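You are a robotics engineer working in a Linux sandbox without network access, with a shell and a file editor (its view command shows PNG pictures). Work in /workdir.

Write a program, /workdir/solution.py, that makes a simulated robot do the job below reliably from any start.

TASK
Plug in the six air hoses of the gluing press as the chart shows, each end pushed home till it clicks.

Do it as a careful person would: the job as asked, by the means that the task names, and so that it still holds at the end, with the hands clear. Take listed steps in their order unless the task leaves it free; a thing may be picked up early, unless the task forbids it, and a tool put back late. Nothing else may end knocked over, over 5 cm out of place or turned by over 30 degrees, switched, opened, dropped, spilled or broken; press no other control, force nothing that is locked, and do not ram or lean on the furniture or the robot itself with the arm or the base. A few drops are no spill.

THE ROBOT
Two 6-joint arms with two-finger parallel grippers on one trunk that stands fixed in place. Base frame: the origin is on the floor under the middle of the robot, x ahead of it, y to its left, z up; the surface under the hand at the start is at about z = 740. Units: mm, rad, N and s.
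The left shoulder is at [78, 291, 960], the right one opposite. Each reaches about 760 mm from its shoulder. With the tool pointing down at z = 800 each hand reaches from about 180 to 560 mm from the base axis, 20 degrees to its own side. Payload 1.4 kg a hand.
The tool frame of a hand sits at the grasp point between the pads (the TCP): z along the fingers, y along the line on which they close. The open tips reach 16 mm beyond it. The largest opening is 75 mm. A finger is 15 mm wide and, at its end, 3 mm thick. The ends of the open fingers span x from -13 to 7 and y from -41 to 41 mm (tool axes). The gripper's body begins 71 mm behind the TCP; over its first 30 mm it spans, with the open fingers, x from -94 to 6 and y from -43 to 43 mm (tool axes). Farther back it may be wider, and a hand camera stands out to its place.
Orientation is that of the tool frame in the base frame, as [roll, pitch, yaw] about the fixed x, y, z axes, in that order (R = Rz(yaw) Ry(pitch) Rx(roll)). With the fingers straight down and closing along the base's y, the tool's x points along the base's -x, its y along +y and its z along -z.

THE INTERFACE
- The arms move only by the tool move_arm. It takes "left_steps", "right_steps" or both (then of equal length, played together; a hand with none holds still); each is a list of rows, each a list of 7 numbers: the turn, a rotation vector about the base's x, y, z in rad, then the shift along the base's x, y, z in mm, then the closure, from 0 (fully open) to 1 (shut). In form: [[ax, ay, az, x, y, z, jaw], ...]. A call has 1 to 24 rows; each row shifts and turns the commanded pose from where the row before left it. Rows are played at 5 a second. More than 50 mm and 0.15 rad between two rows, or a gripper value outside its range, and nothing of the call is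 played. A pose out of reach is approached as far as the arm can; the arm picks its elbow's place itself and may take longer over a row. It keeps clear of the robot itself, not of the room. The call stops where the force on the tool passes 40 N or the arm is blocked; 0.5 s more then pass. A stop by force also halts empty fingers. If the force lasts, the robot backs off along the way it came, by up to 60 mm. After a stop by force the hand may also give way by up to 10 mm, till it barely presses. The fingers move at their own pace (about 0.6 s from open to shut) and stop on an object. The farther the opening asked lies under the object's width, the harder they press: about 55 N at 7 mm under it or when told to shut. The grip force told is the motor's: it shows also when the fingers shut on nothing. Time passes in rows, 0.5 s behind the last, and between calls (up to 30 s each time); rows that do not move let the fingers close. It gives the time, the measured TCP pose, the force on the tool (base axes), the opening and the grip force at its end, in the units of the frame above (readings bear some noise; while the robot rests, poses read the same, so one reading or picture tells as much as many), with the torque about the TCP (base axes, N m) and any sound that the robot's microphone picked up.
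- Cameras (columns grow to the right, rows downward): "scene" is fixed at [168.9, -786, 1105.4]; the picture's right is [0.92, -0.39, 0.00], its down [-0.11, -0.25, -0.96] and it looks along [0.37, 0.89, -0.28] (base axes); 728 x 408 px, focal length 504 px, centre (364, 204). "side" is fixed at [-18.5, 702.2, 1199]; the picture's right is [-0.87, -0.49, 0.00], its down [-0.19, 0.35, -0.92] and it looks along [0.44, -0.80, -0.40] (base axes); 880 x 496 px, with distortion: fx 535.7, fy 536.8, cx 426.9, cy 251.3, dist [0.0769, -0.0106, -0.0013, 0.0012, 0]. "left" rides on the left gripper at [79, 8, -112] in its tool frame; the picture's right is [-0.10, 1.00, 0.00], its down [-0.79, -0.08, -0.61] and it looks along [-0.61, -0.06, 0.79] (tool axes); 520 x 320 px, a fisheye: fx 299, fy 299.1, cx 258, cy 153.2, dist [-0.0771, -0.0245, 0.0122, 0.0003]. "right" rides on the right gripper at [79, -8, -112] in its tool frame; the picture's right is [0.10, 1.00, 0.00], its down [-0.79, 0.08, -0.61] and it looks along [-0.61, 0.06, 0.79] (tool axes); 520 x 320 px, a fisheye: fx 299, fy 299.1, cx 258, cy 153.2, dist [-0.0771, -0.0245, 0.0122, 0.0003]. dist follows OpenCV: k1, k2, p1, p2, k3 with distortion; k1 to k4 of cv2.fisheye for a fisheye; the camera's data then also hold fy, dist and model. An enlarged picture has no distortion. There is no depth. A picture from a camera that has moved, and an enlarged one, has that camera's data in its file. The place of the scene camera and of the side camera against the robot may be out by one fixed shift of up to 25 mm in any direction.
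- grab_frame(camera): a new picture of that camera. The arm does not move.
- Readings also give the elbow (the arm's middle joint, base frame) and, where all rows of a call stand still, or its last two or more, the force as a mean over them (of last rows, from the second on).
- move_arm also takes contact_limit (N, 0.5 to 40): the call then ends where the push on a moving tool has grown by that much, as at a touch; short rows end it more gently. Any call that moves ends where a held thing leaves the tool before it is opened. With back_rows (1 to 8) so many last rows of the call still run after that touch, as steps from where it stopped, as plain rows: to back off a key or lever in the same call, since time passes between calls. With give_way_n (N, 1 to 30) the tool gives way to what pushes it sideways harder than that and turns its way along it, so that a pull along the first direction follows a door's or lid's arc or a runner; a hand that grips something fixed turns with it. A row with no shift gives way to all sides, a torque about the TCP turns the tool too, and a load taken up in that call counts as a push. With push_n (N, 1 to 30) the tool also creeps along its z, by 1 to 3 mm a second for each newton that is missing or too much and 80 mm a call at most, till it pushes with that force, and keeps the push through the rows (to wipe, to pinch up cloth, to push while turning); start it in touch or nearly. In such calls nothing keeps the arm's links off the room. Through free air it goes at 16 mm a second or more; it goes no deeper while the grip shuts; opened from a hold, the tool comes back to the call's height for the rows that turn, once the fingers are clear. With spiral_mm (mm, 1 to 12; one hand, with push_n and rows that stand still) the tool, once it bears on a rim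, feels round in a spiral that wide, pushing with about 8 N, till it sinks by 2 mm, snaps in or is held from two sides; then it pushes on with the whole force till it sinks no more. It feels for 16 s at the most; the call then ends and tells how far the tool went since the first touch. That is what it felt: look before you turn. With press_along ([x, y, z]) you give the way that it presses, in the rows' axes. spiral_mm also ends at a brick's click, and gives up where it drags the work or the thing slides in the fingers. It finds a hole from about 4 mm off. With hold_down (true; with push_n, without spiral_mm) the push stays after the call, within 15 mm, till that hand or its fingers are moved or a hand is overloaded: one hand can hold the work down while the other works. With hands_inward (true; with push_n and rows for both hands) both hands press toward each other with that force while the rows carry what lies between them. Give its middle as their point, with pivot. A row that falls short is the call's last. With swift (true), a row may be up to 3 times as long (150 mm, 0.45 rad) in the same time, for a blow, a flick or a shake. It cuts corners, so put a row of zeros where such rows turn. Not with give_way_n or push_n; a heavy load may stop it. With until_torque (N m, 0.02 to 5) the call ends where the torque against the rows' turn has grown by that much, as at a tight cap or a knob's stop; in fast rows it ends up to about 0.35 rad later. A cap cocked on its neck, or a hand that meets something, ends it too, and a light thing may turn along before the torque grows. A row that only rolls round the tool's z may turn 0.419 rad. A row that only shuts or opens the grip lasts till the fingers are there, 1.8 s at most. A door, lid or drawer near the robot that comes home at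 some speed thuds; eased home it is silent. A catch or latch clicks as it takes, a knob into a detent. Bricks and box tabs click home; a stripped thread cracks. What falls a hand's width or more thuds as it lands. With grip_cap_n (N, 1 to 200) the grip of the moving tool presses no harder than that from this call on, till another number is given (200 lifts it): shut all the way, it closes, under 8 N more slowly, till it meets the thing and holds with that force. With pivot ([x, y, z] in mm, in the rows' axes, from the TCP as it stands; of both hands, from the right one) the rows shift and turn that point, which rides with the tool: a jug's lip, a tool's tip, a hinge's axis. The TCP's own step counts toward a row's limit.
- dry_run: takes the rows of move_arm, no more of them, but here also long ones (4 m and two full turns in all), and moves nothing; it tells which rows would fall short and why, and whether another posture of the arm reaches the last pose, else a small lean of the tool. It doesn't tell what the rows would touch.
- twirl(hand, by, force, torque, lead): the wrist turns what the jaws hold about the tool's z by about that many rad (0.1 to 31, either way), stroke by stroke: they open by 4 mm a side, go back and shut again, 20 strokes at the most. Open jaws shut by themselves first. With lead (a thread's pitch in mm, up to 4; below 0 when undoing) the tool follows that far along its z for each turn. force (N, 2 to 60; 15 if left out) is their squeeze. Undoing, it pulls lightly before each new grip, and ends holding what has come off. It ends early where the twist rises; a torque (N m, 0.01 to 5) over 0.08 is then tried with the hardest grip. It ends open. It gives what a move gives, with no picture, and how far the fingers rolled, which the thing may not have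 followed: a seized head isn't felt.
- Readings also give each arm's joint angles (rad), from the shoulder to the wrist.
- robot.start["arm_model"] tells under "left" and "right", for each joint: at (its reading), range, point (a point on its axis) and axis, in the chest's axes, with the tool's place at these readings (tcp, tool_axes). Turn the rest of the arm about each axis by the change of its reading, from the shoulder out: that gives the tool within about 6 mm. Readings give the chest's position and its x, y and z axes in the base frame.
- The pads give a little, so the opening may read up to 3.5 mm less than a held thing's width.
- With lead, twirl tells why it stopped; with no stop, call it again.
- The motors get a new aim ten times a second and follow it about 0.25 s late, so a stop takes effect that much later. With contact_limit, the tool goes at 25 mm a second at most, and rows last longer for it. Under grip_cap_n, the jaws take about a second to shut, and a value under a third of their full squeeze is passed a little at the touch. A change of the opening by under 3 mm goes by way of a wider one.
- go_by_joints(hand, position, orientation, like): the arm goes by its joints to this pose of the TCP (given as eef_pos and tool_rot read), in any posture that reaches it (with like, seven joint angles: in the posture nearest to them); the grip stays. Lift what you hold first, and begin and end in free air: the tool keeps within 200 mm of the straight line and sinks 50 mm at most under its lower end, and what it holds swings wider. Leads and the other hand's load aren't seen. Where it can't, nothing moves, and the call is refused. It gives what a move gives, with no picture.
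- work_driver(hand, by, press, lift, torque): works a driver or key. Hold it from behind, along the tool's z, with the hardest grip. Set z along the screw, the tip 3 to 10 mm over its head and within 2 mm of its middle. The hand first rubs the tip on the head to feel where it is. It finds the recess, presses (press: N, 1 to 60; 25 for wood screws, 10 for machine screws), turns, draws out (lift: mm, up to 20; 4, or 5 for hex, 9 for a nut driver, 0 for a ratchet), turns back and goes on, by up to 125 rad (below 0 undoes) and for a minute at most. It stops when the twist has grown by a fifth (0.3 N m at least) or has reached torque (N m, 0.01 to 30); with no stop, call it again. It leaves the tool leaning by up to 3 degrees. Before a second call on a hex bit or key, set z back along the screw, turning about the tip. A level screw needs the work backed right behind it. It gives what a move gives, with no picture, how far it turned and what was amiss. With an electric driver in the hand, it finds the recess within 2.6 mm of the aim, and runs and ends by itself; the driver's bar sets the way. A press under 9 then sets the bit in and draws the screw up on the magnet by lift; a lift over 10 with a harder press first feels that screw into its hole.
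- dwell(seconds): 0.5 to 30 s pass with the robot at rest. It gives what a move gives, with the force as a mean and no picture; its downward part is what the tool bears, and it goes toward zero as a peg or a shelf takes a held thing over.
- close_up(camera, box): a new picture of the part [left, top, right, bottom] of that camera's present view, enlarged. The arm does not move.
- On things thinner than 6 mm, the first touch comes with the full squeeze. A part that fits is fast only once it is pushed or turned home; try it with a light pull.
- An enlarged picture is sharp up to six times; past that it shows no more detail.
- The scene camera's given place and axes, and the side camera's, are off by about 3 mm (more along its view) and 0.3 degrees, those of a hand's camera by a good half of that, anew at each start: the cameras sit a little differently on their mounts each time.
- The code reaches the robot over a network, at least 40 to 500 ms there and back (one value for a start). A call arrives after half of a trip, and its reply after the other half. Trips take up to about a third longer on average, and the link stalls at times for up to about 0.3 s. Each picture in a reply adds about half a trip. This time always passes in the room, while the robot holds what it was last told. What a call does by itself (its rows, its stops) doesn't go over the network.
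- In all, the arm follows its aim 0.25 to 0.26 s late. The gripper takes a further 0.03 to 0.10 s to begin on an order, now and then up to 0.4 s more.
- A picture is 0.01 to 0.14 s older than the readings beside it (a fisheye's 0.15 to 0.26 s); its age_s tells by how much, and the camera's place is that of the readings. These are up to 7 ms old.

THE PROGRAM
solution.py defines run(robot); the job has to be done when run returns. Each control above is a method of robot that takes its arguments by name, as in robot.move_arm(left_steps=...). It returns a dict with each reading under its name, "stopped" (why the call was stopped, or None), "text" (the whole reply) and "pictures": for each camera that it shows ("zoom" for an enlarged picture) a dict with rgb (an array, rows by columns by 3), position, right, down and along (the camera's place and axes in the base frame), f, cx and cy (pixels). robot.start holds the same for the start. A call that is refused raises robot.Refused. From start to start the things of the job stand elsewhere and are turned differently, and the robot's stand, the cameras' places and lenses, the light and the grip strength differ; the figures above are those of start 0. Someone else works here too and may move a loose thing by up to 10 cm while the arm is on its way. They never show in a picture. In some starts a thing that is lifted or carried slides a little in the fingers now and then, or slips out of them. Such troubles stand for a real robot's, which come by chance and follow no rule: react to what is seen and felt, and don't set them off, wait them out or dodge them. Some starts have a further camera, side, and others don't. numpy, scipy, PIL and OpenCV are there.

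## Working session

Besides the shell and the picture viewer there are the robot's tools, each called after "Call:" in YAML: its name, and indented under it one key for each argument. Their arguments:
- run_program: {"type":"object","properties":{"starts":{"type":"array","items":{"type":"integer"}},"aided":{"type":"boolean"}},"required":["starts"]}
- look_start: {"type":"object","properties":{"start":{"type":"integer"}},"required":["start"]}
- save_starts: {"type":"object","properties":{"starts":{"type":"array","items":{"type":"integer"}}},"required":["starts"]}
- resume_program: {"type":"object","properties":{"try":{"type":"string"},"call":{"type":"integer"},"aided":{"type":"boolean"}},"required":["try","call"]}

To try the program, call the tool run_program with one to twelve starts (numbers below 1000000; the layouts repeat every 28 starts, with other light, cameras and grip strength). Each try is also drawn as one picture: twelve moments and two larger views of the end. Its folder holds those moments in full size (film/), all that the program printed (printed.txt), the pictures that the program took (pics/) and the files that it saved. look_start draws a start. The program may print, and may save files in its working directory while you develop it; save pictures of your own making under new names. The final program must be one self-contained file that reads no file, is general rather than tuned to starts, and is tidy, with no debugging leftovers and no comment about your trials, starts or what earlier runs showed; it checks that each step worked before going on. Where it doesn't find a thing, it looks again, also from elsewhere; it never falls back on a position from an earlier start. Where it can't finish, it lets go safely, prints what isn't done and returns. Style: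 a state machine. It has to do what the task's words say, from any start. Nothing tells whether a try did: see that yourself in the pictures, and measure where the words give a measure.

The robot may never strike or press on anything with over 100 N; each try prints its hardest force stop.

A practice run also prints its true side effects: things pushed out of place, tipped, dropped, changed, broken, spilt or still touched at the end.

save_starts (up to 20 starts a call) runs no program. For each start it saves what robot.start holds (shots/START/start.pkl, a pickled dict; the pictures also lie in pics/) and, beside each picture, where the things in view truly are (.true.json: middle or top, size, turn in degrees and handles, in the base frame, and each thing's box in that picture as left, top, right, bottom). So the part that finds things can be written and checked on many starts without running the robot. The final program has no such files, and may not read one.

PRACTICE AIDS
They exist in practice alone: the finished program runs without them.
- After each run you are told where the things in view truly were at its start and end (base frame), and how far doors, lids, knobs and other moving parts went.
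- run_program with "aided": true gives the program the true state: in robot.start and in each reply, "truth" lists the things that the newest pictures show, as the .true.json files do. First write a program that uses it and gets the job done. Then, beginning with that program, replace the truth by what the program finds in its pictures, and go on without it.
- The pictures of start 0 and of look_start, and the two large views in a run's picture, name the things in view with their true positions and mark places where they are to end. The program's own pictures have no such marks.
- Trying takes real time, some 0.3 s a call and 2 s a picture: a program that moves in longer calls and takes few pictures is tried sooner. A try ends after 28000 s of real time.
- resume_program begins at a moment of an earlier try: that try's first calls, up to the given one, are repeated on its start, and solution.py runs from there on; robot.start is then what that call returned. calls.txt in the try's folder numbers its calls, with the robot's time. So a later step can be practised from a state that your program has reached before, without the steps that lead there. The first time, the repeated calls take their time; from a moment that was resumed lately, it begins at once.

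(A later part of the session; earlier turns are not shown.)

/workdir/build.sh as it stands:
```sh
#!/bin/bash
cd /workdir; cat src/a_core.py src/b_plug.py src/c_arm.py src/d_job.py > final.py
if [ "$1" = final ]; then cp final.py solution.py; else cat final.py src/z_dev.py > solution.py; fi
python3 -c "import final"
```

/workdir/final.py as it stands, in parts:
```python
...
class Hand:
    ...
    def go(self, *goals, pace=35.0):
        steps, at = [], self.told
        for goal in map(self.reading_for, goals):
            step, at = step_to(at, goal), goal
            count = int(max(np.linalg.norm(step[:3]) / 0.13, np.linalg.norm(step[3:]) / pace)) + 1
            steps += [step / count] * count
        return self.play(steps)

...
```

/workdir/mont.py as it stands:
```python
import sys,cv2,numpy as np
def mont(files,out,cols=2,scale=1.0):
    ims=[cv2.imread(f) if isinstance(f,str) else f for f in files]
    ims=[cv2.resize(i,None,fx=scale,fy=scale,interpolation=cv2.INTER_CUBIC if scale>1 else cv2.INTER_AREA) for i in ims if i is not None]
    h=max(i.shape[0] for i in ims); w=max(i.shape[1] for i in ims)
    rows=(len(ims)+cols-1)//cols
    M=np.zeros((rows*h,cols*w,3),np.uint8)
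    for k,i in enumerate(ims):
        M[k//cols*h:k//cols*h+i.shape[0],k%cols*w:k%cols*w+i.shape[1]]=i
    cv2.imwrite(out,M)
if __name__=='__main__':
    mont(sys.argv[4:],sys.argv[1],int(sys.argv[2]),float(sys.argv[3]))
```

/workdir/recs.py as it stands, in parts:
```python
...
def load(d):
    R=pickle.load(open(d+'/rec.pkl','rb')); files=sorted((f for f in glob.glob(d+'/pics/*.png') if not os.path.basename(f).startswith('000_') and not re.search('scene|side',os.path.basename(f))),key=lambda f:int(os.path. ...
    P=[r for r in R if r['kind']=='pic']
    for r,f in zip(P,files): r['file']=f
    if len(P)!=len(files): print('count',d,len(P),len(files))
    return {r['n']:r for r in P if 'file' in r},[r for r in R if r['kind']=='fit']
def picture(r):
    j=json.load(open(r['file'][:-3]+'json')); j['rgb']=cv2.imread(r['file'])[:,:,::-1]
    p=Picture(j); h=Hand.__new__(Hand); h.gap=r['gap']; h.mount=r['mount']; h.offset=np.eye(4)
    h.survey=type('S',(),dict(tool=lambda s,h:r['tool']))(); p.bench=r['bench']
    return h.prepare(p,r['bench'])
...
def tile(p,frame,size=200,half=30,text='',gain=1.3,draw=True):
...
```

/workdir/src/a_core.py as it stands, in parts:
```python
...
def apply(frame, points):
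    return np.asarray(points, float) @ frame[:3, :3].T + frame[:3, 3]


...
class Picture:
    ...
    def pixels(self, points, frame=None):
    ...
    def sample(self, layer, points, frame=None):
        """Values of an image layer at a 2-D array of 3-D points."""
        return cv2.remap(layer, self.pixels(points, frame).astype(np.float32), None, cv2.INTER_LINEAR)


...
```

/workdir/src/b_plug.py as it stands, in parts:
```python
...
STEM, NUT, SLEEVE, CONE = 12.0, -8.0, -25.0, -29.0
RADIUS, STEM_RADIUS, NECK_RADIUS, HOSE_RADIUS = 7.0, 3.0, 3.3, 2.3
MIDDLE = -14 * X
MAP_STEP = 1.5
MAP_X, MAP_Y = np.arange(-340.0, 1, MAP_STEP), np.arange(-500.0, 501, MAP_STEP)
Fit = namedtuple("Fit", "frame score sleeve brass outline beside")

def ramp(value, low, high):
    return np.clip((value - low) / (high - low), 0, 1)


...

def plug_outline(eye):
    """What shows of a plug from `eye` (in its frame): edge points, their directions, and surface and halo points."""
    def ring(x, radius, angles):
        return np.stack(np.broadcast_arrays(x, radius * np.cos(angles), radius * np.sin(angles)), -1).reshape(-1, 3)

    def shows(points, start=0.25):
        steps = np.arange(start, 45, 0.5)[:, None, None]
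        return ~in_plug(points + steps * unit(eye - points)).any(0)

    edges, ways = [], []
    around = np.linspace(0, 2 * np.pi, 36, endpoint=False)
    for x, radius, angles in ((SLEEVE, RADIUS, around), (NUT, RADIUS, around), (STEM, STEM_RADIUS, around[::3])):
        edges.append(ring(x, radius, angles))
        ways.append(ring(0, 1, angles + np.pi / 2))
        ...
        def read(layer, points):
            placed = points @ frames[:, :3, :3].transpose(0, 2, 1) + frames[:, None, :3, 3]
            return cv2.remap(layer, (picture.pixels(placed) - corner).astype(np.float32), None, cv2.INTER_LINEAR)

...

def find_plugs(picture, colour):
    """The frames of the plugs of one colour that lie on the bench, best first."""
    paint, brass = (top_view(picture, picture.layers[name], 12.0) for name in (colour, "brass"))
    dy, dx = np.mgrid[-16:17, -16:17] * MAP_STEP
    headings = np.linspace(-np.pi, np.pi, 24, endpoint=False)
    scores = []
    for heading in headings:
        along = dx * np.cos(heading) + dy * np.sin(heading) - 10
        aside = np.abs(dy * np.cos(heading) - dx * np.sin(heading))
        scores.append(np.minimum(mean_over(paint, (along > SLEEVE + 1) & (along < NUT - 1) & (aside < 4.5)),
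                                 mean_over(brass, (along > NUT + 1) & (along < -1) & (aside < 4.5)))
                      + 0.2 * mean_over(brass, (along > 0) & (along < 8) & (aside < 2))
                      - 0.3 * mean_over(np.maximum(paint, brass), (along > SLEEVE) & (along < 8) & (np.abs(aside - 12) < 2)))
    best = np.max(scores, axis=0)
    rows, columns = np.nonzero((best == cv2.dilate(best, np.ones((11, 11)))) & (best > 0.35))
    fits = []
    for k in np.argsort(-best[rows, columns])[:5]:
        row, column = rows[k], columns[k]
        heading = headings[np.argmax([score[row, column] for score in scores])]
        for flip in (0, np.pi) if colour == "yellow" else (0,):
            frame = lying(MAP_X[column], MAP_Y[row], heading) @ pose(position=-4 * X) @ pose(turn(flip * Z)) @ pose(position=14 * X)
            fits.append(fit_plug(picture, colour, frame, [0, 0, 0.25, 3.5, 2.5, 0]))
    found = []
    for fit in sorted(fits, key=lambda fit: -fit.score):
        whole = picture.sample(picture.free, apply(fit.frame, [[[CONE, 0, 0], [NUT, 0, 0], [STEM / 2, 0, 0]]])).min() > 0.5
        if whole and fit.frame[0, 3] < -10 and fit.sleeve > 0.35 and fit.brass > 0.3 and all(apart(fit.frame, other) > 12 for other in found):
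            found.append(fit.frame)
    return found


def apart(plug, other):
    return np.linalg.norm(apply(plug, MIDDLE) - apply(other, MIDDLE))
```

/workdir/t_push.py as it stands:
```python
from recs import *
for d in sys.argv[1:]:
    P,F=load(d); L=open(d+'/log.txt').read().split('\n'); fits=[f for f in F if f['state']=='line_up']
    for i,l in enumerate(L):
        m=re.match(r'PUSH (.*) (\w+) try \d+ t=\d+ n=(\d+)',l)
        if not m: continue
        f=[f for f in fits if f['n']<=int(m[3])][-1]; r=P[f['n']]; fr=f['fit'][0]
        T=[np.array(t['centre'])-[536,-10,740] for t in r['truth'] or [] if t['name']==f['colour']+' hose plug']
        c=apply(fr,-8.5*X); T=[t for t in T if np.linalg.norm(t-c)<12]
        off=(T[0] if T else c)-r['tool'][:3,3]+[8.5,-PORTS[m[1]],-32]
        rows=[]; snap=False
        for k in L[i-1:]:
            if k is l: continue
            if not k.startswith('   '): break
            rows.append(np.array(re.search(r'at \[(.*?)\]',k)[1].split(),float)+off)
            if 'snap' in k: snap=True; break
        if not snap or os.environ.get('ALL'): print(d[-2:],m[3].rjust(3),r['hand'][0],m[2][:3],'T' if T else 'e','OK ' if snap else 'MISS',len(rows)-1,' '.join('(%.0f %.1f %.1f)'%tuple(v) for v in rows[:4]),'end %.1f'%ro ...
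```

View /workdir/tmp/a.png

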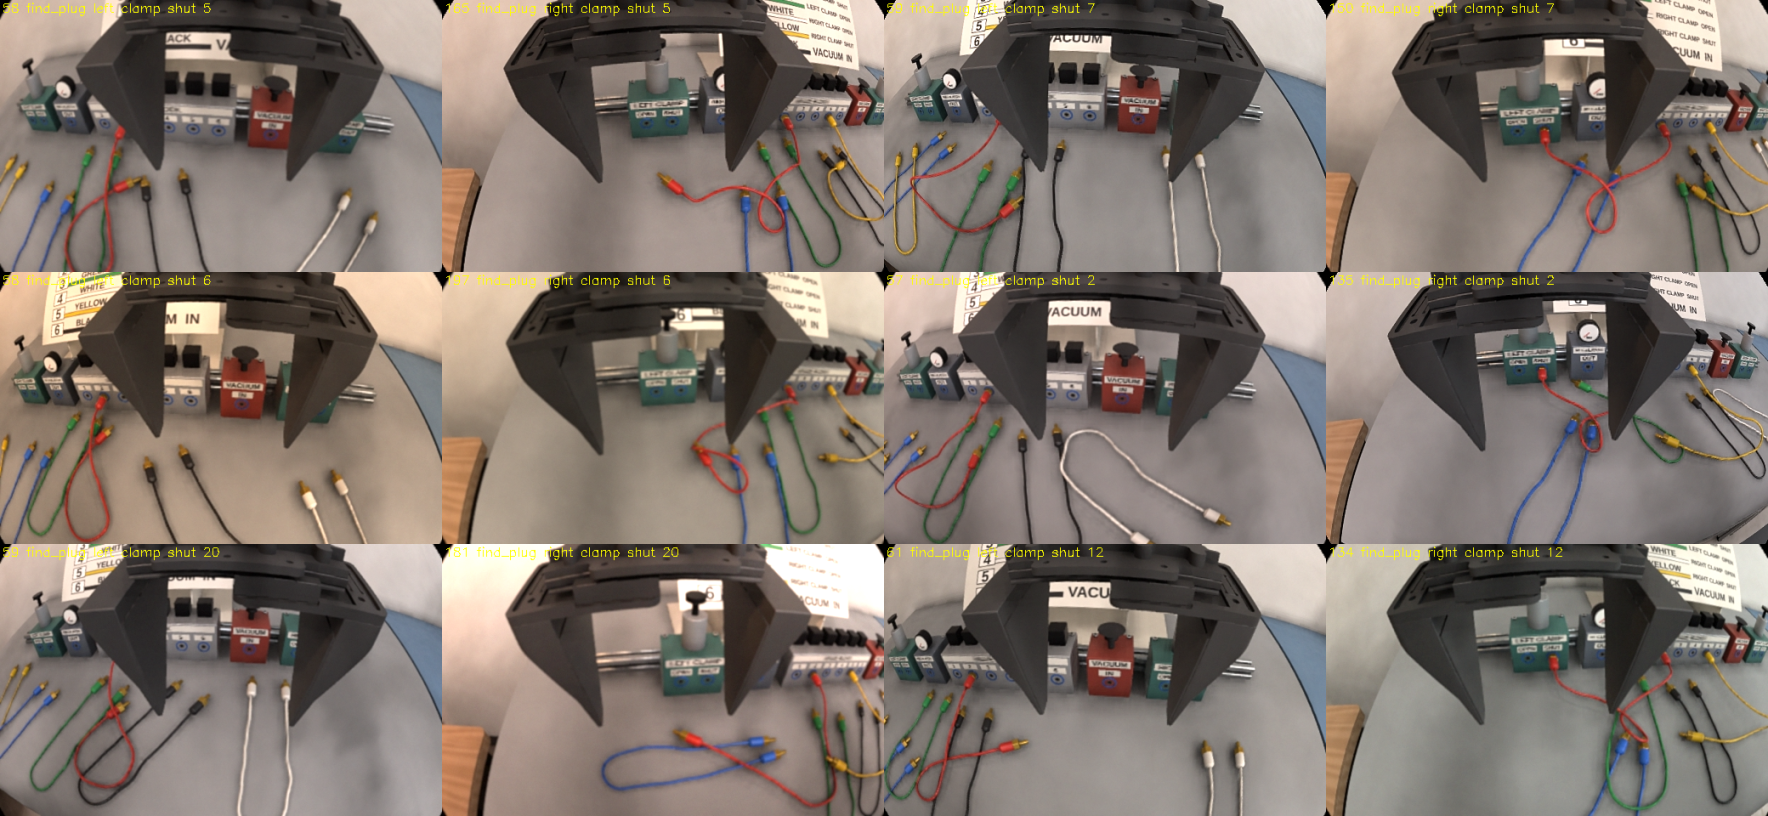

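```bash
cd /workdir
python3 - <<'EOF'
p='/workdir/src/b_plug.py'; s=open(p).read()
s+='''

def clutter(picture, colour, plug):
    """For each hold, the area (mm2) of other hoses or plugs that lie where the fingers would go."""
    own = np.zeros(picture.rgb.shape[:2], np.float32)
    around = np.linspace(0, 2 * np.pi, 12, endpoint=False)
    for sections in (((CONE - 1, 5), (SLEEVE - 1, 8.5), (1.5, 9.5)), ((0, 5), (STEM + 2, 5)), ((CONE, 4.5), (CONE - 35, 9))):
        points = np.concatenate([ring(x, radius, around) for x, radius in sections])
        cv2.fillConvexPoly(own, cv2.convexHull(picture.pixels(apply(plug, points)).round().astype(np.int32)), 1)
    coloured = [picture.layers[name] for name in ("red", "green", "blue") if name != colour]
    foreign = np.maximum(np.max(coloured, axis=0), (1 - own) * np.max(list(picture.layers.values()), axis=0))
    foreign = ramp(foreign, 0.35, 0.65)
    areas = {}
    for hold, (along, opening) in HOLDS.items():
        x, y = np.meshgrid(np.arange(along - 15, along + 11), np.arange(-opening / 2 - 4, opening / 2 + 4.1))
        areas[hold] = max(picture.sample(foreign, apply(plug, np.dstack([x, y, 0 * x + z]))).sum() for z in (-3, 8))
    return areas
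'''
s=s.replace('''def plug_outline(eye):
    """What shows of a plug from `eye` (in its frame): edge points, their directions, and surface and halo points."""
    def ring(x, radius, angles):
        return np.stack(np.broadcast_arrays(x, radius * np.cos(angles), radius * np.sin(angles)), -1).reshape(-1, 3)

''','''def ring(x, radius, angles):
    return np.stack(np.broadcast_arrays(x, radius * np.cos(angles), radius * np.sin(angles)), -1).reshape(-1, 3)


def plug_outline(eye):
    """What shows of a plug from `eye` (in its frame): edge points, their directions, and surface and halo points."""
''')
s=s.replace('''MIDDLE = -14 * X
''','''MIDDLE = -14 * X
# Where the fingers can take a plug: the place along it, and their opening on the way there.
HOLDS = {"sleeve": (-16.5, 24.0), "stem": (6.0, 15.0), "hose": (-40.0, 16.0)}
''')
open(p,'w').write(s)
EOF
./build.sh; cat > t_clut.py <<'EOF'
from recs import *
rows=[]; st={}
for d in sys.argv[1:]:
    P,F=load(d)
    for f in F:
        r=P[f['n']]; fit=Fit(*f['fit'])
        T=[np.array(t['centre'])-[536,-10,740] for t in r['truth'] or [] if t['name']==f['colour']+' hose plug']
        ok=any(np.linalg.norm(t-apply(fit.frame,-8.5*X))<6 for t in T) if T else None
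        if f['state']=='hover':
            st.setdefault((f['colour'],ok),[]).append(fit[1:6])
            prev=[g for g in F if g['state']=='find_plug' and g['n']<f['n'] and g['colour']==f['colour'] and apart(g['fit'][0],f['prior'])<.01]
            if prev and ok!=False:
                g=prev[-1]; p=picture(P[g['n']]); c=clutter(p,f['colour'],g['fit'][0])
                rows.append((c['sleeve'],tile(p,g['fit'][0],150,45,'%s %d\n%d %d %d'%(d[-2:],g['n'],*c.values()),gain=min(2.5,125/np.median(p.bench)),draw=False)[::-1,::-1],d[-2:],c))
for k,v in sorted(st.items(),key=str): print(k,len(v),(100*np.min(v,0)).round(),(100*np.median(v,0)).round(),(100*np.max(v,0)).round())
rows.sort(key=lambda r:-r[0]); print([round(r[0]) for r in rows])
ims=[]
for _,im,d,c in rows[:48]:
    im=im.copy(); im[-30:]//=4; cv2.putText(im,'%s: %d %d %d'%(d,*c.values()),(2,143),0,.5,(0,255,255)); ims.append(im)
mont(ims,'tmp/a.png',12,1)
EOF
sed -i "s/'%s %d\\\\n%d %d %d'%(d\[-2:\],g\['n'\],\*c.values())/''/" t_clut.py; python3 t_clut.py runs/012* runs/013*
```

```text
('black', True) 9 [112.  17.  37.  39.   5.] [141.  52.  67.  44.   8.] [147.  65.  84.  46.  22.]
('blue', True) 10 [162.  75.  57.  49.   4.] [166.  77.  60.  50.   5.] [170.  81.  65.  51.   5.]
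('green', True) 10 [95. 50. 53. 26.  4.] [156.  79.  62.  45.   6.] [165.  86.  68.  46.  33.]
('red', True) 22 [131.  73.  32.  41.   4.] [166.  85.  62.  48.   6.] [178.  90.  80.  54.  36.]
('white', None) 8 [158.  65.  58.  49.   5.] [176.  78.  61.  57.   8.] [186.  88.  67.  59.  23.]
('yellow', False) 1 [173.  97.  83.  46.  14.] [173.  97.  83.  46.  14.] [173.  97.  83.  46.  14.]
('yellow', True) 21 [145.  79.  63.  35.   4.] [179.  89.  69.  53.   8.] [187.  94.  90.  55.  20.]
[320, 286, 221, 199, 174, 168, 153, 106, 98, 96, 91, 90, 72, 72, 70, 56, 53, 40, 37, 33, 28, 28, 18, 17, 14, 8, 5, 3, 3, 1, 1, 1, 0, 0, 0, 0, 0, 0, 0, 0, 0, 0, 0, 0, 0, 0, 0, 0, 0, 0, 0, 0, 0, 0, 0, 0, 0, 0, 0, 0, 0, 0, 0, 0, 0, 0, 0, 0, 0, 0, 0, 0, 0, 0, 0, 0, 0, 0, 0, 0]
```

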